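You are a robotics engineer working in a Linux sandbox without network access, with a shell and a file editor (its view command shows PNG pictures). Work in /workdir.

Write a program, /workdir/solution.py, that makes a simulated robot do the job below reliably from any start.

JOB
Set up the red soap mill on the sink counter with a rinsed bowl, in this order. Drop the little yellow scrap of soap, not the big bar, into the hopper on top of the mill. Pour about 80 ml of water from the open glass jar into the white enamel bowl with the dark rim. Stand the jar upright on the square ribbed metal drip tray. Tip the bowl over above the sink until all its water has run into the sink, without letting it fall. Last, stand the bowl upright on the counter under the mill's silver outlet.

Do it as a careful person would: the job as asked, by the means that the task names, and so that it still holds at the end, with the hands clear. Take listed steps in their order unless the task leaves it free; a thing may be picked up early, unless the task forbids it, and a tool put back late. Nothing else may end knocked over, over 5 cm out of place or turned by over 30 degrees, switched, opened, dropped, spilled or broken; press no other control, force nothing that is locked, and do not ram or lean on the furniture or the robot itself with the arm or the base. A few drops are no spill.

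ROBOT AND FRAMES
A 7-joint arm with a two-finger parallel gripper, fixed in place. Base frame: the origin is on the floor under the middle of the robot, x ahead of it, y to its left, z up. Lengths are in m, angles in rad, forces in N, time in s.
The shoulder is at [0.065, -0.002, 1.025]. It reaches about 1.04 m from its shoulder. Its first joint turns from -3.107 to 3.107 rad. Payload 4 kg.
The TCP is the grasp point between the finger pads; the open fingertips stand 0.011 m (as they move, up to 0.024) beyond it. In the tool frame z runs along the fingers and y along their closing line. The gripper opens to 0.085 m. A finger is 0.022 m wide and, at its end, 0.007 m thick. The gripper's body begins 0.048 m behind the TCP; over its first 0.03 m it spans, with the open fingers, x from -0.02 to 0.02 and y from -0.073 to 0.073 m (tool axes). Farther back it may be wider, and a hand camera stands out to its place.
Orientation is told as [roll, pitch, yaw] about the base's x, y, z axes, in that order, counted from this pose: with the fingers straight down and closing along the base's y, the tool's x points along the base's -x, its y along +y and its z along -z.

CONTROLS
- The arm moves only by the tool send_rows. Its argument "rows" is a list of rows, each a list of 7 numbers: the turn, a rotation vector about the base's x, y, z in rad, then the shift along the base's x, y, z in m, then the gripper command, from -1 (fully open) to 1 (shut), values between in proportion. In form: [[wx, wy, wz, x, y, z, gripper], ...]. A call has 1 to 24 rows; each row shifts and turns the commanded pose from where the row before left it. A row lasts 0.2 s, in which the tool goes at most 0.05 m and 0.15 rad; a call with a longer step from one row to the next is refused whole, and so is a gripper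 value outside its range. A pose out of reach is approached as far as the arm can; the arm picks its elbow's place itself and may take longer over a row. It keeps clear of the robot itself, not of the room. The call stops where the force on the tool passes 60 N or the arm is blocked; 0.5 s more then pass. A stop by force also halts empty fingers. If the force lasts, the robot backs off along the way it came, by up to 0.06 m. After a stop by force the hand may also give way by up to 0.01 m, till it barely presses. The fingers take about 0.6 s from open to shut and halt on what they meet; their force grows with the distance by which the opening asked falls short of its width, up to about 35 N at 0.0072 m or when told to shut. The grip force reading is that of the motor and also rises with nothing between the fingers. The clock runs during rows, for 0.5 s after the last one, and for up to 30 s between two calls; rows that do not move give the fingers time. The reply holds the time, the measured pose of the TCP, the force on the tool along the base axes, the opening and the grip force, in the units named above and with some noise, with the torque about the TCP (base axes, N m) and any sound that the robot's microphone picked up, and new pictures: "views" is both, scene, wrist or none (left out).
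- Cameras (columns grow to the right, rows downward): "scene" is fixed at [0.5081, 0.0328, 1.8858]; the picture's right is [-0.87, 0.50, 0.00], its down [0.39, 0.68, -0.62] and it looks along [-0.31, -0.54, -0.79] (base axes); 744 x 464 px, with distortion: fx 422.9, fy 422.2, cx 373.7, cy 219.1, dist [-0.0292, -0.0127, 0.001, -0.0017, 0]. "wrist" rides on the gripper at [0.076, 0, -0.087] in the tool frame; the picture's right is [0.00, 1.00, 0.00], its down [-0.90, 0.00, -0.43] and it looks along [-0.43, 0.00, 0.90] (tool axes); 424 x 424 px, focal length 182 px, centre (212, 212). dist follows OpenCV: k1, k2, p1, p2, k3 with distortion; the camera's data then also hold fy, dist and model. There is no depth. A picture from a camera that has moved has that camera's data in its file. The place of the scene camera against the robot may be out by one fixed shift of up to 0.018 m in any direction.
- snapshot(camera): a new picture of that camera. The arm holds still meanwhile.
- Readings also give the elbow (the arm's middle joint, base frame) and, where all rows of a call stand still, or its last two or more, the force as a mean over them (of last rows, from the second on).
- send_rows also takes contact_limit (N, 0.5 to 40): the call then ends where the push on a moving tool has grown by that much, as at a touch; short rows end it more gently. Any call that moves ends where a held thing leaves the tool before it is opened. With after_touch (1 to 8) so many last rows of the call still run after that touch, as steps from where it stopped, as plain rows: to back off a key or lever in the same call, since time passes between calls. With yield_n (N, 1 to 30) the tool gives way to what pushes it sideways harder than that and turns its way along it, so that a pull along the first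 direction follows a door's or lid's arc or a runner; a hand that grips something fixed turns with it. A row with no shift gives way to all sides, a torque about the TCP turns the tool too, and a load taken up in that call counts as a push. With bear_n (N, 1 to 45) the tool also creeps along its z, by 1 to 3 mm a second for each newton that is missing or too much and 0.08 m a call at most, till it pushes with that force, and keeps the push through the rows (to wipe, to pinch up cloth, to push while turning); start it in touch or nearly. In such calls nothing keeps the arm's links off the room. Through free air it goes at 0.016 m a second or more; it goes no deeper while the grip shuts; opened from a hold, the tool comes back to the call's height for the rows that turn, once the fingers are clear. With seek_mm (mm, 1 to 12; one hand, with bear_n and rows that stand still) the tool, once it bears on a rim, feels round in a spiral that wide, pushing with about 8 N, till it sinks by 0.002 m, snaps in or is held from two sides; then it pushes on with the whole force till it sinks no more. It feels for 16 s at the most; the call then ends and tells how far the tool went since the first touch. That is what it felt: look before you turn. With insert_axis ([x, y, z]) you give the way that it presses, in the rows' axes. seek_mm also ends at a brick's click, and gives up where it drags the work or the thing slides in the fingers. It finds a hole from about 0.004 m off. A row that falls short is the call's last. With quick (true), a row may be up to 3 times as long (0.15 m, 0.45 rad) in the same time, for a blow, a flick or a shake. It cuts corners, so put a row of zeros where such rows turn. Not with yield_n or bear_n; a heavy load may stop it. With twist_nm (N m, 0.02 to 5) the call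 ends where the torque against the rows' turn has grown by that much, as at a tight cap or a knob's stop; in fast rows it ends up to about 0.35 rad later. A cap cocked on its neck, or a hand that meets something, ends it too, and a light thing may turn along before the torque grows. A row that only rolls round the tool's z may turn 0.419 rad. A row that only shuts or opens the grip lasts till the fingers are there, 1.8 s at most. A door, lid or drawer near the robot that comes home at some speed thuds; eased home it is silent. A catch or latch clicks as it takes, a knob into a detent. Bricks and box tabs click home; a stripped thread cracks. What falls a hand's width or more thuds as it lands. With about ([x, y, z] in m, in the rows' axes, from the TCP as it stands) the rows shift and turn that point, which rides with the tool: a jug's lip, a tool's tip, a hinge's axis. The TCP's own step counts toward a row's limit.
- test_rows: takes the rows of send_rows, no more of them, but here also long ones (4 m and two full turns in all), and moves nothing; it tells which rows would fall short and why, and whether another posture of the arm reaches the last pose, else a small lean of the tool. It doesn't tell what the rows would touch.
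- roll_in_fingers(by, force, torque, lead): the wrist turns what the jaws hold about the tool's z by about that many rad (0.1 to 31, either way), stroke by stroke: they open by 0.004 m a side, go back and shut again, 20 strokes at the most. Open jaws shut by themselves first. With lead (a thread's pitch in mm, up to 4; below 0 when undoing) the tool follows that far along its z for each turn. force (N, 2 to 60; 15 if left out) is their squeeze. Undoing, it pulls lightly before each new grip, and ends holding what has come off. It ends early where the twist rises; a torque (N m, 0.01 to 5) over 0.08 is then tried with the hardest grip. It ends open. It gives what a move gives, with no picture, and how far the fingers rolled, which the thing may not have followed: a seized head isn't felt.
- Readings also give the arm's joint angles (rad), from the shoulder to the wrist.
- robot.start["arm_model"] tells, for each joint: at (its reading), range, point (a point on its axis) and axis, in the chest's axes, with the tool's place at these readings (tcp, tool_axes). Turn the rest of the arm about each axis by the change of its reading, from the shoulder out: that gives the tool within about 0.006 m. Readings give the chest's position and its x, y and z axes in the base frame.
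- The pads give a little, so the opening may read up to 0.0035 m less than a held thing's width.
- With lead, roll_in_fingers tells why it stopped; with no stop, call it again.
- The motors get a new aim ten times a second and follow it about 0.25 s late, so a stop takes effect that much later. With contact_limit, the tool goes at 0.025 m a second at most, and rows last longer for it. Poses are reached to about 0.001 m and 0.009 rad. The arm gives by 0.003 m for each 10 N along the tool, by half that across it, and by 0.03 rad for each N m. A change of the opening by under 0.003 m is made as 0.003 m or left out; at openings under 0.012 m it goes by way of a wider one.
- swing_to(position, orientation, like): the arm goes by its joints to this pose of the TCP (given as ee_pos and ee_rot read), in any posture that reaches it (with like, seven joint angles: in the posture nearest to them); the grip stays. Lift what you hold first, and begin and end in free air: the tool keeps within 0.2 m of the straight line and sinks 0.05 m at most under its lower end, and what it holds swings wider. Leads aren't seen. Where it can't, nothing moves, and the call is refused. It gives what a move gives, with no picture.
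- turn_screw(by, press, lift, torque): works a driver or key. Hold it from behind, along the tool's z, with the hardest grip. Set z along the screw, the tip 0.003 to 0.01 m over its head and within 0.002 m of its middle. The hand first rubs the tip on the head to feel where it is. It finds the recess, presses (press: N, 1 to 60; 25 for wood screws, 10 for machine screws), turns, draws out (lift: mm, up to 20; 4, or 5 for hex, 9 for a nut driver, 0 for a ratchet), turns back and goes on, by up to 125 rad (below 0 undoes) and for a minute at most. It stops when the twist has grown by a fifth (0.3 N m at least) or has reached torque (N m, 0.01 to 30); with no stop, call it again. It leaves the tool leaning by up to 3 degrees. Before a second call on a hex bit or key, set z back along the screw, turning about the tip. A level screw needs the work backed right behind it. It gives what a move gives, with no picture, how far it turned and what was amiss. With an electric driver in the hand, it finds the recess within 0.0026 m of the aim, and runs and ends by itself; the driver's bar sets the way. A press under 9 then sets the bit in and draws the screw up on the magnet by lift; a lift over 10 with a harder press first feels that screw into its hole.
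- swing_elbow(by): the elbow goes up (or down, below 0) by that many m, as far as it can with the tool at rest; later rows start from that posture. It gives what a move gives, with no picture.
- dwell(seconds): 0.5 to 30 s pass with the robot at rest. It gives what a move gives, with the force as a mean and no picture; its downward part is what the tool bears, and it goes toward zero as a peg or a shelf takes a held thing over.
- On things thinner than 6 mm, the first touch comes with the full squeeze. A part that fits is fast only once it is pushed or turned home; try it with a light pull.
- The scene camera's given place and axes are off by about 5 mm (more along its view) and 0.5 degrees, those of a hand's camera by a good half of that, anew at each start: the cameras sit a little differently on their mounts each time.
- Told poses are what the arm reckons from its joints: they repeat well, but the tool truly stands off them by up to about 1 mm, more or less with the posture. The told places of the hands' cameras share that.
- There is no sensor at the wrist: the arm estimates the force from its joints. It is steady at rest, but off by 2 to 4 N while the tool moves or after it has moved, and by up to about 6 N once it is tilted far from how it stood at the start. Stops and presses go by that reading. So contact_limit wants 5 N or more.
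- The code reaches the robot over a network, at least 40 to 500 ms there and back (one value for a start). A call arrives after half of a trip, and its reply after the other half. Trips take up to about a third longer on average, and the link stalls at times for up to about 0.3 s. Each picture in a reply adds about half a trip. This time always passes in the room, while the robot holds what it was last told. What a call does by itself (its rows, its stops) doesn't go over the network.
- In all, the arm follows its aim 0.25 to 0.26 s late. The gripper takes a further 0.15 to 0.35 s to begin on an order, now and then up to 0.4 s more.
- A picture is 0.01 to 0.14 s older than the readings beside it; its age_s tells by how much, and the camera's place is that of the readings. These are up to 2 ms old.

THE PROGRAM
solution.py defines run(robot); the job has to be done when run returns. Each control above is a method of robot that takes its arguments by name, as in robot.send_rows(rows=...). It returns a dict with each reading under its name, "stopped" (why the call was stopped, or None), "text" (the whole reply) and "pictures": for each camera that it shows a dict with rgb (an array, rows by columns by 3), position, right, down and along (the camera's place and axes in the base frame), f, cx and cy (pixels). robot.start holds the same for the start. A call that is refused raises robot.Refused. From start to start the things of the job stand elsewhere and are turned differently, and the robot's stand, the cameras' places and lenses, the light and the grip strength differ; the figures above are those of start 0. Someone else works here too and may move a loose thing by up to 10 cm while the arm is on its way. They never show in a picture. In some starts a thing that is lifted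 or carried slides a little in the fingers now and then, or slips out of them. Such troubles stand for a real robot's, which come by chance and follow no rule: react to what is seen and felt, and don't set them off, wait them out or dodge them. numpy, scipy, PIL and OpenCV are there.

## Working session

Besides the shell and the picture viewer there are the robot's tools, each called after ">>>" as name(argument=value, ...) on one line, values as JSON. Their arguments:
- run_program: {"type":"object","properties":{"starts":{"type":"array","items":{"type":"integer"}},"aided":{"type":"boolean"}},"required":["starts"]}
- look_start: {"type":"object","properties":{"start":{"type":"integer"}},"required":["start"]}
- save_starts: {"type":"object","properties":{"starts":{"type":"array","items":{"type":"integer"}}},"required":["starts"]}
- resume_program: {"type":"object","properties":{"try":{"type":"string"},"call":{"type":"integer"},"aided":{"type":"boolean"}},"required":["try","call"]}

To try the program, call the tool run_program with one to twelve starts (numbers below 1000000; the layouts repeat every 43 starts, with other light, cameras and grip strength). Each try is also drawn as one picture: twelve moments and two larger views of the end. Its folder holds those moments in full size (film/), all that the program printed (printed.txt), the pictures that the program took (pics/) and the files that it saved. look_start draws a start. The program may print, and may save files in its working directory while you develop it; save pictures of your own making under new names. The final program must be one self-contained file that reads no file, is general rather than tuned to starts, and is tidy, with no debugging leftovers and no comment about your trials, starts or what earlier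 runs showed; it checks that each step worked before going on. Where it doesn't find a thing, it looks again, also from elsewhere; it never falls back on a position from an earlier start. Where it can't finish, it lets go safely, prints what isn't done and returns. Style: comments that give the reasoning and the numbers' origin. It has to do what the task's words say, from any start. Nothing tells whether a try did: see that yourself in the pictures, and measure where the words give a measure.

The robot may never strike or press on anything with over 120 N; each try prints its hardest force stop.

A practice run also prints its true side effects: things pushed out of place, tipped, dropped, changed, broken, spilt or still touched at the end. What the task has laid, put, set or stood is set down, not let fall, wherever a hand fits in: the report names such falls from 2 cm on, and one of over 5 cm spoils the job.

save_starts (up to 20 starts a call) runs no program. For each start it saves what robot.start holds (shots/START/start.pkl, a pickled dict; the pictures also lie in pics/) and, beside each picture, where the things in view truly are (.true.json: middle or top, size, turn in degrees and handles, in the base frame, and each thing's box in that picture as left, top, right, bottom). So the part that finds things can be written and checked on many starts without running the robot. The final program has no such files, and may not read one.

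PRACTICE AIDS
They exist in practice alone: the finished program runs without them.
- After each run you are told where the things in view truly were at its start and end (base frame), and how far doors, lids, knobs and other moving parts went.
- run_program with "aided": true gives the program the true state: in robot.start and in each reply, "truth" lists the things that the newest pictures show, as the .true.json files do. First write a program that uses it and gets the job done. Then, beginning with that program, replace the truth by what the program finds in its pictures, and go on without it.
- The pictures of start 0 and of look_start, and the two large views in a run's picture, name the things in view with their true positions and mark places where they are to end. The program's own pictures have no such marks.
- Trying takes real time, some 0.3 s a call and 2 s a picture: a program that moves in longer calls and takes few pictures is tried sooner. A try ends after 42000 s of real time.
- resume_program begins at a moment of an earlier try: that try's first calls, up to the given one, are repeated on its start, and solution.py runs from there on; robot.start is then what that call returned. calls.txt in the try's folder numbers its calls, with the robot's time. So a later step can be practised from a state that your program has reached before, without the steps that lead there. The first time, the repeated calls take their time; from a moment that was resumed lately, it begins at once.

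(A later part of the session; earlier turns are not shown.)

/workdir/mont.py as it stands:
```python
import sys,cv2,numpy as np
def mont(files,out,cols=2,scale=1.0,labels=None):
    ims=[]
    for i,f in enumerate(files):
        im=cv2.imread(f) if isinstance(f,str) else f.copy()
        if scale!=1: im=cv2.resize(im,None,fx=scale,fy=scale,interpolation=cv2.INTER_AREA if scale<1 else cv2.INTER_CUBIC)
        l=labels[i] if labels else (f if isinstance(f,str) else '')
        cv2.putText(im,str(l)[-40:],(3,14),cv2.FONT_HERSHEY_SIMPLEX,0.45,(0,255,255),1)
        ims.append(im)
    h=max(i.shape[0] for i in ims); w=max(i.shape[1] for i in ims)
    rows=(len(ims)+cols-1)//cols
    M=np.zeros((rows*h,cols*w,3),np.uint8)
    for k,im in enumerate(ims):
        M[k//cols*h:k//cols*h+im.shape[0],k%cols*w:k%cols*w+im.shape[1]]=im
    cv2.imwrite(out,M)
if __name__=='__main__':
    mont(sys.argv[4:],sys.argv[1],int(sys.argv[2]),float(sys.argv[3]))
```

```bash
cd /workdir && cat parts/e_see.py
```

```text
# ---------------------------------------------------------------------------------- pictures

class View:
    """A picture with its camera. Colours are taken as differences of logarithms and only ever
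    compared across an edge, so exposure and colour cast drop out."""

    def __init__(self, picture, robot_balls, mount=np.zeros(6)):
        """mount: the camera's shift and turn from its given place, in its own axes."""
        axes = np.array([picture[key] for key in ('right', 'down', 'along')]).T
        self.position, self.axes = picture['position'] + axes @ mount[:3], axes @ turn(mount[3:])
        self.f = np.float32([picture['f'], picture.get('fy', picture['f'])])
        self.centre = np.float32([picture['cx'], picture['cy']]) - 0.5
        rgb = np.float32(picture['rgb'])
        if 'dist' in picture:
            K = np.array([[self.f[0], 0, self.centre[0]], [0, self.f[1], self.centre[1]], [0, 0, 1]])
            maps = cv2.initUndistortRectifyMap(K, np.array(picture['dist']), None, K, rgb.shape[1::-1],
                                               cv2.CV_32FC1)
            rgb = cv2.remap(rgb, *maps, cv2.INTER_CUBIC, borderMode=cv2.BORDER_REPLICATE).clip(0)
        r, g, b = np.log(rgb + 15).transpose(2, 0, 1)   # the 15 quiets the grain in dark parts
        self.colours = {'red': r - g, 'blue': b - r, 'yellow': g - b - np.abs(r - g),
                        'green': g - (r + b) / 2, 'dark': -(r + g + b) / 3}
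        # Dark, with thin glints filled in: the tray's rim and ribs shine.
        self.colours['matt'] = cv2.morphologyEx(self.colours['dark'], cv2.MORPH_CLOSE,
                                                cv2.getStructuringElement(cv2.MORPH_ELLIPSE, (9, 9)))
        # Water is blue-green and darker than the white counter. In this mix, fitted to pictures of
        # the jar, its edge shows before any background, and the label's edge hardly does.
        self.colours['wet'] = self.colours['blue'] + 0.5 * self.colours['green'] + 0.15 * self.colours['dark']
        self.blurred = {}
        self.robot = np.zeros(r.shape, np.uint8)
        for *centre, radius in robot_balls:
            outline = self.project(centre + radius * BALL)
            if norm(centre - self.position) > radius + 0.01 and np.abs(outline).max() < 5000:
                cv2.fillConvexPoly(self.robot, cv2.convexHull(np.int32(outline)), 1)

    def pixel(self, point):
        """What a pixel spans at that distance."""
        return norm(point - self.position) / self.f[0]

    def project(self, points):
        """Pixels of points; those behind the camera come out far off the picture."""
        local = np.float32(points - self.position) @ np.float32(self.axes)
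        return local[..., :2] / np.maximum(local[..., 2:], 1e-4) * self.f + self.centre

    def sample(self, colour, blur, points):
        """NaN off the picture, and for shades of grey on the robot, which is itself black and white."""
        if (colour, blur) not in self.blurred:
            image = cv2.GaussianBlur(self.colours[colour], (0, 0), blur)
            self.blurred[colour, blur] = np.where(self.robot * (colour in ('dark', 'matt')), np.nan, image)
        pixels = self.project(points).reshape(len(points), -1, 2).clip(-9, 9999)
        return cv2.remap(self.blurred[colour, blur], pixels, None, cv2.INTER_LINEAR,
                         borderValue=np.nan).reshape(points.shape[:-1])

    def shows(self, points, solids):
        """Which points lie in the picture with neither the robot nor a solid before them."""
        free = np.isfinite(self.sample('dark', 1, points))
        line = points + np.linspace(0.02, 0.98, 50)[:, None, None] * (self.position - points)
        for solid in solids:
            free &= solid.distance(line).min(0) > 0
        return free


BALL = np.vstack([circle(np.sqrt(1 - z * z), z, 10) for z in (-0.92, -0.55, 0, 0.55, 0.92)])


def slab(x, y, z, chamfer=0.0):
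    """Corners of a box with these half sizes in x and y, between the heights z."""
    return np.vstack([grid((-x, x), (chamfer - y, y - chamfer), z),
                      grid((chamfer - x, x - chamfer), (-y, y), z)])


def upright(x, radius, z):
    return np.vstack([circle(radius, height, 24) for height in z]) + [x, 0, 0]


def lying(x, radius, z):
    return upright(0, radius, x)[:, ::-1] + z * UP


class Hull:
    """A convex part, known by its corners, that has more of a colour than what lies round it.
    step: the contrast that counts as a clear edge."""

    def __init__(self, colour, step, corners):
        self.colour, self.step, self.corners = colour, step, corners

    def sides(self, eye, centre):
        """The sides of the outline as seen from eye: their ends, and the outward normals of the
        planes through them and the eye."""
        rays = self.corners - eye
        sight = (centre - eye) / norm(centre - eye)
        across = np.linalg.svd([sight])[2][1:]
        flat = rays @ across.T / np.maximum(rays @ sight, 1e-3)[:, None]
        a = self.corners[cv2.convexHull(np.float32(1000 * flat), returnPoints=False).ravel()]
        b = np.roll(a, -1, 0)
        normals = np.cross(a - eye, b - eye)
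        normals *= (np.sign(normals @ (eye - self.corners.mean(0))) / (norm(normals) + 1e-12))[:, None]
        return a, b, normals

    def probes(self, eye, angle, others, count):
        a, b, normals = self.sides(eye, self.corners.mean(0))
        ends = np.cumsum(norm(np.cross(a - eye, b - eye)) + 1e-12)
        at = (np.arange(count) + 0.5) / count * ends[-1]
        side = np.searchsorted(ends, at)
        share = (ends[side] - at) / np.diff(np.r_[0, ends])[side]
        points = b[side] + share[:, None] * (a - b)[side]
        gap = angle * norm(points - eye)[:, None] * normals[side]
        free = np.ones(count, bool)
        for other in others:        # no edge shows where parts overlap
            free &= ((points + gap - eye) @ other.sides(eye, other.corners.mean(0))[2].T).max(1) > 0
        return np.array([[points - gap], [points + gap]])[:, :, free]


class Ring:
    """A level ring of round section. It has to stand out from both its sides; if it is shiny, it
    may do so either way."""

    def __init__(self, colour, step, radius, height, thickness, shiny=False):
        self.colour, self.step, self.shiny = colour, step, shiny
        self.radius, self.height, self.half = radius, height, thickness / 2

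    def probes(self, eye, angle, others, count):
        points = circle(self.radius, self.height, count)
        across = np.cross(np.cross(UP, points), points - eye)
        across = np.array([across, -across]) / norm(across)[:, None]
        gap = angle * norm(points - eye)[:, None]
        return points + across * np.array([np.maximum(self.half - gap, 0), self.half + gap])[:, None]


class Lines:
    """Straight edges (from, to, toward the darker side), whatever the view."""

    def __init__(self, step, edges):
        self.colour, self.step, self.edges = 'dark', step, np.array(edges, float)

    def probes(self, eye, angle, others, count):
        a, b, toward = self.edges.transpose(1, 0, 2)
        ends = np.cumsum(norm(b - a))
        at = (np.arange(count) + 0.5) / count * ends[-1]
        side = np.searchsorted(ends, at)
        points = b[side] + ((ends[side] - at) / norm(b - a)[side])[:, None] * (a - b)[side]
        across = np.cross((b - a)[side], points - eye)
        across *= (np.sign((across * toward[side]).sum(1)) / norm(across))[:, None]
        gap = angle * norm(points - eye)[:, None] * across
        return np.array([[points + gap], [points - gap]])


def level_edges(corners, closed, side):
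    """Edges along corners in the counter's plane, darker on their left (side 1) or right (-1)."""
    a = np.c_[corners, np.zeros(len(corners))]
    return [(p, q, side * np.cross(UP, q - p)) for p, q in zip(a, np.roll(a, -1, 0) if closed else a[1:])]


# What the things look like, from their foot. The parts' sizes were fitted to close-up pictures.
SHAPES = {
    'soap': [Hull('yellow', 0.17, slab(0.0192, 0.0122, (0.0036, 0.0098), 0.0035))],
    'jar': [Ring('yellow', 0.08, JAR_RING_R, JAR_RING_H, 0.0033),
            Ring('dark', 0.2, JAR_RING_R, JAR_RING_H, 0.0033, shiny=True),
            Hull('green', 0.025, upright(0, JAR_R, (0.002, 0.138)))],      # the glass tints a little
    'bowl': [Ring('dark', 0.3, BOWL_R, BOWL_H + 0.0004, 0.004),
             Ring('blue', 0.08, BOWL_R, BOWL_H + 0.0004, 0.004)],
    'tray': [Hull('matt', 0.3, slab(0.0835, 0.0835, (0, 0.0128), 0.0064))],
    'pusher': [Hull('dark', 0.8, slab(0.0252, 0.0181, (0, 0.0214))),
               Hull('red', 0.5, upright(0, 0.013, (0.0624, 0.079)))],
    'mill': [Hull('red', 0.5, slab(0.0311, 0.0242, (0.15, 0.2174))),       # hopper
             Hull('red', 0.5, lying((-0.043, 0.047), 0.0352, 0.145)),      # drum
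             Hull('red', 0.5, upright(0.024, 0.019, (0.01, 0.12))),        # column
             Hull('red', 0.5, upright(0.0305, 0.0488, (0, 0.0117))),       # foot
             Hull(None, 0, lying((-0.082, -0.043), 0.037, 0.145))],        # outlet
    'room': [Lines(0.25, level_edges([(-0.6, 0), (1.047, 0), (1.047, 0.5)], False, -1)
                   + level_edges([(-0.2695, 0.091), (0.2695, 0.091), (0.2695, 0.5995), (-0.2695, 0.5995)],
                                 True, 1))],
    # The tips and the far edges of the open pads, in the tool frame.
    'pads': [Lines(0.5, [np.array(edge) * [1, side, 1] for side in (1, -1) for edge in (
        [(0.006, 0.0426, 0.0108), (-0.006, 0.0426, 0.0108), (0, 0, -1)],
        [(-0.011, 0.0426, 0.005), (-0.011, 0.0426, -0.023), (1, 0, 0)])])],
}


class Match:
    """Tells how well a shape fits a view, for poses near a given one: by the contrast between
    points gap pixels inside and outside its outline, from 0 (no edge) to nearly 1."""

    def __init__(self, view, shape, p, R, gap, count=48):
        self.view, self.blur, self.parts = view, round(0.5 * gap + 0.1, 1), []
        eye = (view.position - p) @ R
        for part in shape:
            if part.colour:
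                others = [other for other in shape if isinstance(other, Hull) and other is not part
                          and other.colour in (part.colour, None)]
                probes = part.probes(eye, gap / view.f[0], others, count)
                if probes.size:
                    self.parts.append((part, np.float32(probes)))

    def edges(self, p, R):
        """For poses p, R: each probe's share."""
        found = []
        for part, probes in self.parts:
            points = np.float32(p)[:, None] + probes.reshape(-1, 3) @ np.float32(inverse(R))
            values = self.view.sample(part.colour, self.blur, points).reshape(len(p), *probes.shape[:-1])
            contrast = (values[:, 0] - values[:, 1]) / part.step
            if isinstance(part, Ring) and part.shiny:
                contrast *= np.sign(contrast[:, :1])
            contrast = contrast.min(1)
            found.append(np.tanh(np.nan_to_num(contrast).clip(-0.1)))
        return np.hstack(found) if found else np.zeros((len(p), 1))

    def __call__(self, p, R):
        return self.edges(p, R).mean(1)

    def shown(self, p, R, solids):
        """Which probes should show at this pose."""
        if not self.parts:
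            return np.zeros(1, bool)
        return self.view.shows(p + np.vstack([probes[0, 0] for _, probes in self.parts]) @ R.T, solids)


def climb(score, mean, spread, count=160, rounds=5):
    """The cross-entropy method: try values at random, narrow down on the best eighth, repeat."""
    rng, root = np.random.default_rng(0), np.diag(spread)
    for _ in range(rounds):
        tries = np.vstack([mean, mean + rng.standard_normal((count, len(mean))) @ root.T])
        best = tries[np.argsort(-score(tries), kind='stable')[:20]]
        weights = np.log(20.5 / np.arange(1, 21))
        mean = np.average(best, 0, weights)
        root = 1.3 * np.linalg.cholesky(np.cov(best.T, aweights=weights) + np.diag(spread * 0.01 + 1e-9) ** 2)
    return mean


def standing(places):
    """The feet and axes of things at these places (x, y, yaw, height over the counter)."""
    return vec(places[..., 0], places[..., 1], COUNTER_Z + places[..., 3]), yawed(places[..., 2])


# For each thing: the height at which it shows most, its radius if its turn matters, and the score
# needed to find it anew. What is expected at a place is confirmed by half that score.
LOOKS = {'mill': (0.13, 0.05, 0.7), 'tray': (0.006, 0.1, 0.62), 'bowl': (BOWL_H, np.inf, 0.35),
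         'jar': (JAR_RING_H, np.inf, 0.33), 'soap': (0.006, 0.015, 0.6), 'pusher': (0.03, 0.02, 0.55)}


class Sighting:
    """The best fit of a standing thing near a rough place: place, score (over the part of its
    outline that should show) and error (how far off it could be and fit nearly as well)."""

    def __init__(self, view, name, place, solids, base=0.0):
        height, radius, self.needed = LOOKS[name]
        pixel = view.pixel(foot(place) + height * UP)
        fit = np.r_[place, base]
        # The cameras' errors are taken up by letting the thing float by a millimetre or two.
        for gap in (max(3, 0.004 / pixel), max(1.6, 0.0012 / pixel)):
            match = Match(view, SHAPES[name], *standing(fit), gap)
            fit = climb(lambda fits: match(*standing(fits)) - ((fits[:, 3] - base) / 0.02) ** 2,
                        fit, gap * pixel * np.array([1, 1, 1 / radius, 0.3]))
        shown = match.shown(*standing(fit), solids)
        self.place = fit[:3]
        self.score = match.edges(*standing(fit[None]))[0, shown].sum() / max(shown.sum(), 0.6 * len(shown))
        far, angle, z = grid(0.0007 * 1.35 ** np.arange(13), EVERY_20, [-0.0015, 0, 0.0015]).T
        scores = match.edges(*standing(fit + np.c_[far[:, None] * heading(angle), z]))[:, shown].sum(1)
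        slack = 0.1 if name == 'tray' else 0.2      # the tray's long plain edges score more evenly
        self.error = far[scores >= scores.max() - slack * abs(scores.max())].max()


def leads(view, name, tiles, turns):
    """Rough places where a thing may stand on these 10 cm tiles, turned by one of turns against
    its tile: the six likeliest."""
    found = []
    for tile in tiles:
        middle = foot(tile) + LOOKS[name][0] * UP
        if not view.shows(middle + circle(0.05, 0, 8), []).any():
            continue
        spacing = max(2 * view.pixel(middle), 0.003)
        steps = np.arange(spacing / 2 - 0.05, 0.05, spacing)
        feet = to_world(tile, grid(steps, steps, [COUNTER_Z]))
        for yaw in tile[2] + np.radians(turns):
            match = Match(view, SHAPES[name], foot(tile), yawed(yaw), spacing / view.pixel(middle), 20)
            scores = match(feet, yawed([yaw]))
            found.append((-scores.max(), *feet[np.argmax(scores), :2], yaw))
    return [np.array(lead[1:]) for lead in sorted(found)[:6]]


def fit_room(views, mill, gaps):
    """The mill is screwed to the counter, so it is fitted together with the counter's edges, which
    give its turn far better than it does alone. Returns the score and both places."""
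    def places(mills):
        return {'mill': mills, 'room': mills - apply(yawed(mills[..., 2]), MILL_AT)}

    def score(mills):
        at = places(mills)
        return sum(match(foot(at[name]), yawed(mills[:, 2])) for name, match in matches)

    for gap in gaps:
        matches = [(name, Match(view, SHAPES[name], foot(place), yawed(place[2]), gap, count))
                   for (name, place), count in zip(places(mill).items(), (24, 150)) for view in views]
        mill = climb(score, mill, gap * np.array([0.002, 0.002, 0.01]), count=250)
    return score(mill[None])[0], places(mill)


def mount_from(sights, doubt, gaps):
    """How a camera sits on its mount, from (view, shape, p, R) of shapes whose poses are known.
    doubt: how far it may be off, in m and rad."""
    mount, doubt = np.zeros(6), np.repeat(doubt, 3)
    for gap in gaps:
        matches = [(view, Match(view, shape, p, R, gap), p, R) for view, shape, p, R in sights]

        def score(mounts):
            total = 0
            for view, match, p, R in matches:   # moving the camera is moving the shape the other way
                back = view.axes @ turn(-mounts[:, 3:]) @ view.axes.T
                total += match(view.position + apply(back, p - view.position - mounts[:, :3] @ view.axes.T), back @ R)
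            return total / len(matches) - 0.005 * ((mounts / doubt) ** 2).sum(1)

        mount = climb(score, mount, doubt * gap / gaps[0], count=300, rounds=6)
    return mount
```

```bash
cd /workdir && cat parts/g_eyes.py; cat dev_log.py dev_truth.py t144.py mock.py
```

```text
# ---------------------------------------------------------------------------------- the eyes

class Eyes:
    """Keeps places, where the things stand, up to date from the pictures."""

    def __init__(self, robot, motion):
        self.robot, self.motion = robot, motion
        self.places, self.errors = {}, {}
        self.mounts = {'wrist': np.zeros(6)}
        self.first_looks = []
        self.misses = []    # (name, place, camera's place) for each time that a thing wasn't seen

    def snapshot(self, camera):
        return self.robot.snapshot(camera=camera)['pictures'][camera]

    def view(self, camera, picture=None, load_balls=np.zeros((0, 4))):
        balls = np.vstack([self.motion.arm.balls(self.motion.q, self.motion.width), load_balls])
        return View(picture or self.snapshot(camera), balls, self.mounts.get(camera, np.zeros(6)))

    def find_room(self, pictures):
        """Look for the mill in the reddest places within the arm's reach. Tells whether it is there."""
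        views = [self.view(camera, picture) for camera, picture in pictures.items()]
        tiles = grid(np.arange(-1, 1.01, 0.03), np.arange(-1, 1.01, 0.03), [0])
        tiles = tiles[(norm(tiles) > 0.3) & (norm(tiles) < 1.05)]
        tiles[:, 2] = bearing(tiles)
        fits = []
        for view in views:
            red = np.nan_to_num(view.sample('red', 3, foot(tiles) + 0.18 * UP))
            # The robot stands before the counter, which rules out half of the turns.
            fits += [fit_room(views, lead, (12, 6, 3))
                     for lead in leads(view, 'mill', tiles[np.argsort(-red)[:25]], range(-150, 0, 20))]
        score, places = max(fits, key=lambda fit: fit[0], default=(0, None))
        if score > LOOKS['mill'][2]:
            self.places.update(places)
        return 'room' in self.places

    def calibrate_wrist(self, picture):
        """The open pads tell how the wrist camera sits; its pictures then give the room."""
        motion = self.motion
        self.first_looks.append((picture, motion.p, motion.R, motion.arm.balls(motion.q, motion.width)))
        self.mounts['wrist'] = mount = mount_from(
            [(View(picture, []), SHAPES['pads'], p, R) for picture, p, R, _ in self.first_looks],
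            (0.0025, 0.003), (6, 3, 1.5))
        if 'room' in self.places:
            views = [View(picture, balls, mount) for picture, _, _, balls in self.first_looks]
            self.places.update(fit_room(views, self.places['mill'], (8, 4, 2, 1.5))[1])

    def look(self, cameras, names, load_balls):
        pictures = {camera: self.snapshot(camera) for camera in cameras
                    if camera == 'wrist' or len(self.first_looks) >= 2}
        if len(self.first_looks) < 3:
            self.calibrate_wrist(pictures['wrist'])
        if 'scene' in pictures and 'scene' not in self.mounts:
            # The scene camera is set right by what the wrist camera has found.
            view = self.view('scene', pictures['scene'])
            self.mounts['scene'] = mount_from(
                [(view, SHAPES[name], foot(place), yawed(place[2])) for name, place in self.places.items()],
                (0.012, 0.008), (8, 4, 2, 1.5))
        views = [self.view(camera, picture, load_balls) for camera, picture in pictures.items()]
        for name in names:
            solids = [solid for other, place in self.places.items() if other != name
                      for solid in (room_solids(place) if other == 'room' else thing_solids(other, place))
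                      if solid.name not in ('counter', 'drawers', 'tray')]
            if name not in self.places:
                self.find(name, views, solids)
                continue
            view = self.check(name, views, solids)
            if view and not self.find(name, views, solids) and self.would_show(name, view):
                self.misses.append((name, self.places.pop(name), view.position))

    def would_show(self, name, view):
        """From afar the glass and the bowl's thin rim may be too faint to see. Nor is a view believed
        that has missed the thing before at this very place, where it has since been found again."""
        place = self.places[name]
        return view.pixel(foot(place)) < {'jar': 0.0018, 'bowl': 0.0022}.get(name, 1) and not any(
            missed == name and norm(at[:2] - place[:2]) < 0.01 and norm(eye - view.position) < 0.04
            for missed, at, eye in self.misses)

    def check(self, name, views, solids):
        """Check a thing in the sharpest view that should show it; return that view if it doesn't."""
        place = self.places[name]
        on_tray = name != 'tray' and 'tray' in self.places and norm(place[:2] - self.places['tray'][:2]) < TRAY_HALF
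        p, R = standing(np.r_[place, on_tray * TRAY_FLOOR])
        for view in sorted(views, key=lambda view: view.pixel(p)):
            # Seen at less than 20 degrees, things hide each other and their distance is unsure.
            # Of the bowl's rim a short arc is enough, and from the pouring hand no more shows.
            if ((view.position - p)[2] > 0.34 * norm(view.position - p)
                    and Match(view, SHAPES[name], p, R, 2).shown(p, R, solids).mean()
                    > (0.28 if name == 'bowl' else 0.55)):
                seen = Sighting(view, name, place, solids, on_tray * TRAY_FLOOR)
                moved = norm(seen.place[:2] - place[:2]) > seen.error + self.errors[name] + 0.002
                if seen.score < seen.needed * (1 if moved else 0.55):
                    return view
                if moved or seen.error <= self.errors[name]:
                    self.note(name, seen.place, seen.error)
                break
        return None

    def find(self, name, views, solids):
        """Search the counter between the sink and its right end, short of the ledge with the big bar."""
        room = self.places['room']
        tiles = to_world(room, grid(np.arange(0.3, 1, 0.1), np.arange(0.05, 0.5 if name == 'tray' else 0.4, 0.1),
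                                    [0])) + [0, 0, room[2]]
        turns = {'soap': range(0, 180, 45), 'pusher': range(0, 180, 45), 'tray': range(0, 90, 15)}.get(name, [0])
        for view in views:
            sightings = [Sighting(view, name, lead, solids) for lead in leads(view, name, tiles, turns)]
            for seen in sorted(sightings, key=lambda seen: -seen.score):
                if (seen.score > seen.needed and seen.error < 0.009
                        and norm(tiles[:, :2] - seen.place[:2]).min() < 0.072):
                    self.note(name, seen.place, seen.error)
                    return True
        return False

    def note(self, name, place, error):
        self.places[name], self.errors[name] = place, error

    def in_hand(self, view, name, hold_p, hold_R):
        """How the load lies in the hand, or None if it isn't seen there. Between flat pads it can
        mostly slide along them and turn about their closing line."""
        p, R = self.motion.p, self.motion.R
        doubt = np.array([0.008, 0.002, 0.008, 0.05 if name == 'bowl' else 0.005, 0.15, 0.005])

        def holds(slips):
            spin = turn(slips[..., 3:])
            return slips[..., :3] + apply(spin, hold_p), spin @ hold_R

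        def poses(slips):
            at, axes = holds(slips)
            return p + at @ R.T, R @ axes

        def fitted(stages, free):
            slip = np.zeros(6)
            for gap, share, count in stages:
                match = Match(view, SHAPES[name], *poses(slip), max(gap / pixel, 1.6))
                slip = climb(lambda slips: match(*poses(slips)) - 0.03 * np.log1p(norm(4 * slips / doubt) ** 2),
                             slip, share * free * doubt, count)
            shown = match.shown(*poses(slip), [])
            return match.edges(*poses(slip[None]))[0, shown].sum() / max(shown.sum(), 0.4 * len(shown)), slip

        # Near where it was, and far and wide; the latter has to fit clearly better to be believed.
        # The jar's ring tells its lean less well than the grip did, so near by it may only shift.
        pixel, needed = view.pixel(p + R @ (hold_p + LOOKS[name][0] * hold_R[:, 2])), LOOKS[name][2]
        stages = [(0.004, 1, 1500), (0.002, 0.25, 300), (0.0008, 0.1, 300)]
        near, wide = fitted(stages[1:], np.repeat([1, name != 'jar'], 3)), fitted(stages, 1)
        if wide[0] > max(needed, near[0] + 0.13):
            return holds(wide[1])
        return holds(near[1]) if near[0] > 0.6 * needed else None

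    def water_level(self, view, hold_p, hold_R, low, high):
        """The water's height in the held, upright jar if it shows between low and high, else None.
        Its surface is a disc that looks wettest at the meniscus. Going up the far wall, the level
        is where that falls off from high up, by 0.035 or more within 5 mm."""
        p, axis = self.motion.p + self.motion.R @ hold_p, self.motion.R @ hold_R[:, 2]
        levels = np.arange(low - 0.012, high + 0.006, 0.00025)
        arc = WATER_R * heading(bearing(p - view.position) + np.linspace(-0.7, 0.7, 29))
        wet = gaussian_filter1d(np.median(view.sample('wet', 0.5, p + levels[:, None, None] * axis + arc), 1), 2)
        fall = wet[:-20] - wet[20:]
        if fall.max() < 0.035:
            return None
        top = np.argmax(np.where(fall < 0.035, -np.inf, wet[:-20] + fall))
        level = levels[top + np.argmax(wet[top:] < wet[top] - 0.03)]
        return level if low < level < high else None

    def soap_in_hopper(self):
        """Yellow shows in the hopper's opening (the empty one is red and grey), and none on its rim."""
        view = self.view('wrist')
        flat = grid(np.linspace(-1.1, 1.1, 23), np.linspace(-1.1, 1.1, 23))
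        points = to_world(self.places['mill'], vec(*(flat * HOPPER_HALF).T, HOPPER_Z))
        yellow = view.sample('yellow', 1, points) > np.median(view.colours['yellow']) + 0.07
        out = np.abs(flat).max(1)
        return yellow[out < 0.95].mean() > 0.03 and yellow[out > 1.05].mean() < 0.12


# ---- development only: logging of calls and pictures
import pickle as _pk, time as _time, sys as _sys, traceback as _tb
np.set_printoptions(precision=4, suppress=True, linewidth=170)
class _Tap:
    def __init__(s, robot):
        s.r=robot; s.start=robot.start; s.Refused=robot.Refused; s.last=robot.start; s.n=0; s.k=0; s.job=None; s.log=[]
        _pk.dump(dict(robot.start), open('start.pkl','wb'))
    def __getattr__(s, name):
        f=getattr(s.r,name)
        def call(**kw):
            s.n+=1; who='>'.join(x.name for x in _tb.extract_stack()[:-1] if x.filename.endswith('solution.py') and x.name not in('run','_run'))
            try: r=f(**kw)
            except s.r.Refused as e: print('  REFUSED',s.n,name,who[-30:],e,np.round(s.last['joint angles'],2),np.round(kw.get('like',0),2)); raise
            if 'ee_pos' in r:
                s.last=r; s.log.append((s.n,name,who,kw,{k:v for k,v in r.items() if k!='pictures'}))
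                if r.get('stopped'): print('  STOP',s.n,who,r['stopped'],r['force'])
                if 'sound' in r.get('text','').lower() or 'heard' in r.get('text','').lower(): print('  TEXT',s.n,who,[l for l in r['text'].split('\n') if 'sound' in l.lower() or 'heard' in l.lower()])
            for cam,p in r.get('pictures',{}).items():
                j=s.job; d=dict(p); d.update(cam=cam,who=who,call=s.n,truth=r.get('truth'),reading={k:s.last.get(k) for k in('ee_pos','ee_rot','width','joint angles','t')},
                    places=dict(j.places),mounts=dict(j.eyes.mounts),errors=dict(j.eyes.errors),wanted=list(j.wanted),held=j.held,hold=(j.hold_p,j.hold_R))
                _pk.dump(d,open('v%03d.pkl'%s.k,'wb')); s.k+=1
            return r
        return call
_run=run; _init=Job.__init__
def _job_init(self,robot):
    robot.job=self; self.places={}; self.held=self.hold_p=self.hold_R=None; _init(self,robot)
Job.__init__=_job_init
def run(robot):
    tap=_Tap(robot); t=_time.process_time()
    try: _run(tap)
    finally:
        _pk.dump(tap.log,open('log.pkl','wb')); print('calls',tap.n,'pictures',tap.k,'t',tap.last['t'],'cpu %.0f'%(_time.process_time()-t))
# ---- development only: compare what the eyes hold with the truth (aided runs)
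_NAMES={'soap':'soap end','jar':'glass jar','bowl':'enamel bowl','tray':'drip tray'}
_ml=Job.measure_level
def _measure(self,*a):
    l=_ml(self,*a); print('  level %.1f call %d'%((l or 0)*1000,self.motion.robot.n)); return l
Job.measure_level=_measure
_pt=pouring_tilt
def pouring_tilt(level):
    t=_pt(level); print('  goal %.1f tilt %.1f'%(level*1000,np.degrees(t))); return t
_look=Job.look
def _look2(self,*a):
    b=dict(self.places); r=_look(self,*a)
    if r and len(b)>2:
        print('  change at call',self.motion.robot.n,[(n,'gone' if n not in self.places else 'new' if n not in b else round(1000*norm(self.places[n][:2]-b[n][:2]))) for n in sorted({*b,*self.places}) if n not in b or n not in self.places or norm(self.places[n][:2]-b[n][:2])>MOVED])
    return r
Job.look=_look2
_ch=Job.check_hold
def _ch2(self):
    b=self.hold_p,self.hold_R; r=_ch(self)
    if b[0] is self.hold_p: print('  unseen in hand',self.held,'call',self.motion.robot.n)
    elif r: print('  slid',self.held,'call',self.motion.robot.n,((self.hold_p-b[0])*1000).round(1),np.degrees(turn_between(b[1],self.hold_R)).round(1))
    return r
Job.check_hold=_ch2
from tsee import *
import sys
d=dirs(sys.argv[1])[0]; V=[pickle.load(open(f,'rb')) for f in sorted(glob.glob(d+'/v*.pkl'))]; arm=S.Arm(pickle.load(open(d+'/start.pkl','rb')))
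ims=[]
for v in V:
    if 'measure_level' in v['who']:
        view=S.View(v,[],v['mounts']['wrist']); p,R=tool(v['reading']); hp,hR=v['hold']; P=p+R@hp; ax=R@hR[:,2]; k=3
        im=cv2.resize(np.ascontiguousarray(v['rgb'][...,::-1]),None,fx=k,fy=k,interpolation=cv2.INTER_CUBIC)
        for l in np.arange(0.02,0.081,0.01):
            for a in (-0.7,0,0.7):
                uv=(view.project(P+l*ax+S.WATER_R*S.heading(S.bearing(P-view.position)+a))+0.5)*k; cv2.circle(im,tuple(np.int32(uv)),1,(0,0,255),-1)
            cv2.putText(im,'%d'%round(l*1000),tuple(np.int32(uv)+[4,3]),0,0.35,(0,0,255))
        ims.append(im[130*k:290*k,132*k:292*k]); print(v['call'],hp,np.degrees(S.turn_between(np.eye(3),R@hR))[:2])
mont(ims[:6],'v/a.png',3,1.0)
"""Kinematic stand-in for the robot: tests the job's logic and planning offline, with perfect eyes."""
import sys,time,pickle,io,contextlib,traceback,numpy as np
import src as S
from tplan import places_of
from scipy.spatial.transform import Rotation as Rot
class Mock:
    class Refused(Exception): pass
    def __init__(s,n,P):
        s.start=pickle.load(open(f'shots/{n}/start.pkl','rb')); s.arm=S.Arm(s.start); s.q=np.array(s.start['joint angles']); s.P=P; s.w=0.085; s.held=None; s.calls=0; s.travel=0; s.minroom=1
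    def reply(s):
        p,R,_,_=s.arm.forward(s.q[None]); s.p,s.R=p[0],R[0]; s.calls+=1
        return {'joint angles':s.q.copy(),'ee_pos':s.p,'ee_rot':Rot.from_matrix(s.R@S.TOOL_DOWN).as_euler('xyz'),'width':s.w,'stopped':None,'mean force':[0,0,0]}
    def swing_to(s,position,orientation,like): s.travel+=np.abs(s.q-like).max(); s.q=np.array(like); return s.reply()
    def dwell(s,seconds): return s.reply()
    def send_rows(s,rows,**kw):
        s.reply(); p,R=s.p,s.R; p0=p
        for r in rows:
            assert np.linalg.norm(r[:3])<=0.15 and np.linalg.norm(r[3:6])<=0.05
            for k in range(3):
                p=p+np.array(r[3:6])/3; R=S.turn(np.array(r[:3])/3)@R; s.q=s.arm.track(s.q[None],p[None],R[None])[0]
            if s.arm.limit_room(s.q[None])[0]<0.02: print('LIMIT',s.q)
        s.reply(); w=(1-rows[-1][6])*0.085/2
        if w==0 and 'soap' in s.P:
            tip=s.p+s.R[:,2]*0.024; near=np.linalg.norm(tip-S.foot(s.P['soap']))<0.028
            if getattr(s,'dragging',False): s.P['soap']=s.P['soap']+(s.p-p0)*[1,1,0]; s.dragging=False
            elif kw.get('contact_limit')==6 and near: s.dragging=True; s.w=w; return {**s.reply(),'stopped':'touch'}
        if s.held and w>s.size:
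            if s.held!='soap' or (s.p+s.R@s.hp)[2]<1: s.P[s.held]=(s.p+s.R@s.hp)*[1,1,0]
            s.held=None
        elif not s.held and w<s.w-0.003:
            for n,sizes,h,rr in (('soap',(0.04,0.026),0.02,0.025),('jar',(0.064,),0.11,0.05),('bowl',(0.003,),0.06,0.07)):
                for size in sizes:
                    if n in s.P and w<size<s.w and (n!='soap' or abs(w+0.01-size)<0.002) and np.linalg.norm(S.foot(s.P[n])+h*S.UP-s.p)<rr:
                        s.held,s.size=n,size; s.hp=s.R.T@(S.foot(s.P.pop(n))-s.p)
        s.w=s.size if s.held else w
        return s.reply()
class Eyes:
    def __init__(s,robot,motion): s.robot,s.places,s.first_looks,s.l=robot,{},[],0.08
    def calibrate_wrist(s,p): s.first_looks.append(1)
    def find_room(s,p): s.places['room']=s.robot.P['room']; s.places['mill']=s.robot.P['mill']
    def look(s,cams,names,*a): s.places.update({n:s.robot.P[n].copy() for n in names if n in s.robot.P})
    def view(s,c): return None
    def note(s,n,p,e): s.places[n]=p
    def in_hand(s,v,name,hp,hR): return (hp,hR) if s.robot.held==name else None
    def water_level(s,v,hp,hR,low,high): return 0.062 if low==0.045 else 0.027
    def soap_in_hopper(s): return True
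S.Eyes=Eyes
def shaken(P,rng):
    """move one loose thing by up to 10 cm to a free place"""
    n=rng.choice(['soap','jar','bowl']); r={'soap':0.024,'jar':0.033,'bowl':0.062}[n]
    for _ in range(200):
        p=P[n]+S.heading(rng.uniform(0,7))*rng.uniform(0.04,0.1); l=S.to_local(P['room'],S.foot(p))
        pts=S.foot(p)+np.arange(0.005,{'soap':0.012,'jar':0.17,'bowl':0.06}[n],0.01)[:,None]*S.UP
        if l[1]>r and l[0]>0.27+r and all(so.distance(pts).min()>r+0.005 for k,v in P.items() if k not in(n,'room') for so in S.thing_solids(k,v)):
            P[n]=p; return n
def one(n,seed=None):
    P=places_of(n); P.setdefault('soap',S.to_world(P['mill'],[-0.2,-0.1,0])); tag=''
    if seed is not None: tag=shaken(P,np.random.default_rng(seed*100+n))
    m=Mock(n,P); t=time.process_time(); o=io.StringIO()
    with contextlib.redirect_stdout(o):
        try: S.run(m)
        except Exception: print(traceback.format_exc()[-700:])
    return '%2d %s calls %d swing %.0f cpu %.0f | '%(n,tag,m.calls,m.travel,time.process_time()-t)+o.getvalue().strip().replace('\n',' / ')[:900]
def _one(a): return one(*a)
if __name__=='__main__':
    from multiprocessing import Pool
    with Pool(2) as p:
        for o in p.imap(_one,[(n,int(sys.argv[2]) if len(sys.argv)>2 else None) for n in eval(sys.argv[1])]): print(o,flush=True)
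```

```bash
cd /workdir && export OMP_NUM_THREADS=1 OPENBLAS_NUM_THREADS=1 && cat tsee.py | head -60; ls runs | tail -40; python3 t144.py 019_start144; cat runs/*019*144*/printed.txt
```

```text
"""offline data for the perception"""
import glob,pickle,re,os,time,numpy as np,cv2
import src as S
from lib import Rof
from mont import mont
np.set_printoptions(precision=4,suppress=True,linewidth=170)
NAMES={'soap':'soap end','jar':'glass jar','bowl':'enamel bowl','tray':'drip tray'}
def tool(r): return np.array(r['ee_pos']),Rof(r)
def true_places(truth,base):
    P={k:v for k,v in base.items() if k in('room','mill','pusher','tray')}; t={x['name']:x for x in truth or []}
    for k,n in NAMES.items():
        if n in t:
            p=t[n].get('centre',t[n].get('top')); P[k]=S.vec(p[0],p[1],np.radians(t[n]['yaw'])*(k in('soap','tray')))
    return P,t
def oldcal(st):
    from cal import fit,SEG
    return fit(st['pictures']['wrist']['rgb'].mean(2),SEG[[0,1]])[0]
class Run:
    def __init__(s,d):
        from tplan import places_of
        s.d=d; s.st=pickle.load(open(d+'/start.pkl','rb')); s.arm=S.Arm(s.st); s.n=int(re.findall(r'start(\d+)',d)[0]); s.base=places_of(s.n%43)
        s.V=[pickle.load(open(f,'rb')) for f in sorted(glob.glob(d+'/v*.pkl'))]; s.mount=S.mount_from([(S.View(v,[]),S.SHAPES['pads'],*tool(r)) for v,r in [(s.st['pictures']['wrist'],s.st)]+[(v,v['reading']) for v in s.V[:4] if v['cam']=='wrist']],(0.0025,0.003),(6,3,1.5)); s.smount=None
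    def scene_mount(s):
        if s.smount is None:
            P,t=true_places(s.V[0]['truth']+s.V[1]['truth']+s.V[2]['truth'],s.base); s.smount=np.zeros(6); w=s.view(3)
            s.smount=S.mount_from([(w,S.SHAPES[n],*S.standing(np.r_[P[n],0])) for n in P],(0.012,0.008),(8,4,2,1.5))
        return s.smount
    def view(s,i,load=True):
        v=s.V[i]; r=v['reading']
        B=s.arm.balls(np.array(r['joint angles']),r['width'])
        if load and v['held']:
            p,R=tool(r); L=S.LOAD_BALLS[v['held']]; B=np.vstack([B,np.c_[p+(v['hold'][0]+L[:,:3]@v['hold'][1].T)@R.T,L[:,3]]])
        return S.View(v,B,s.mount if v['cam']=='wrist' else s.scene_mount())
def dirs(pat): return [d for p in pat.split(',') for d in sorted(glob.glob('runs/'+p+('' if 'start' in p else '*'))) if os.path.exists(d+'/start.pkl')]
def runs(pat): return [Run(d) for d in dirs(pat)]
def draw(view,rgb,match,p,R,k=2):
    im=cv2.resize(np.ascontiguousarray(rgb[...,::-1]),None,fx=k,fy=k,interpolation=cv2.INTER_CUBIC); e=match.edges(p[None],R[None])[0]; i=0
    for part,pr in match.parts:
        for j in range(pr.shape[2]):
            for sd in range(pr.shape[1]):
                uv=(view.project(p+(pr[0,sd,j]+pr[1,sd,j])/2@R.T)+0.5)*k
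                if np.abs(uv).max()<3000: cv2.circle(im,tuple(np.int32(uv)),1,(0,255,0) if e[i]>0.4 else (255,0,255),-1)
            i+=1
    return im
011_start8
012_start17
012_start7
012_start8
013_start7
014_start10
014_start13
014_start14
014_start18
014_start2
014_start4
015_start105
015_start106
015_start107
015_start108
015_start110
015_start111
016_start112
016_start113
016_start114
016_start116
016_start117
016_start118
016_start119
016_start120
016_start121
016_start122
016_start123
016_start125
017_start28
018_start12
018_start38
019_start126
019_start130
019_start138
019_start144
019_start157
019_start166
020_start130
021_start130
56 [-0.1028 -0.0002  0.0258] [ 0.0351 -0.0862]
65 [-0.1023 -0.0002  0.026 ] [0.0807 0.2055]
74 [-0.1026 -0.0002  0.0263] [ 0.1812 -0.1897]
83 [-0.103  -0.0002  0.026 ] [0.3129 0.1072]
92 [-0.1027 -0.0002  0.0257] [ 0.2278 -0.0709]
102 [-0.1029 -0.0003  0.026 ] [ 0.0628 -0.0838]
111 [-0.1027 -0.0002  0.0262] [-0.0885 -0.0972]
  change at call 8 [('bowl', 'new')]
  level 68.0 call 56
  goal 39.3 tilt 88.4
  level 63.3 call 65
  goal 27.3 tilt 91.5
  level 63.6 call 74
  goal 9.2 tilt 92.0
  level 62.7 call 83
  goal -17.5 tilt 92.0
  level 63.7 call 92
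  goal -58.2 tilt 92.0
  level 62.6 call 102
  goal -118.5 tilt 92.0
  level -111.3 call 111
80 ml into the bowl: the water doesn't run as it should
Poured about 500 ml.
All steps are done.
calls 196 pictures 89 t 364.8 cpu 67
```

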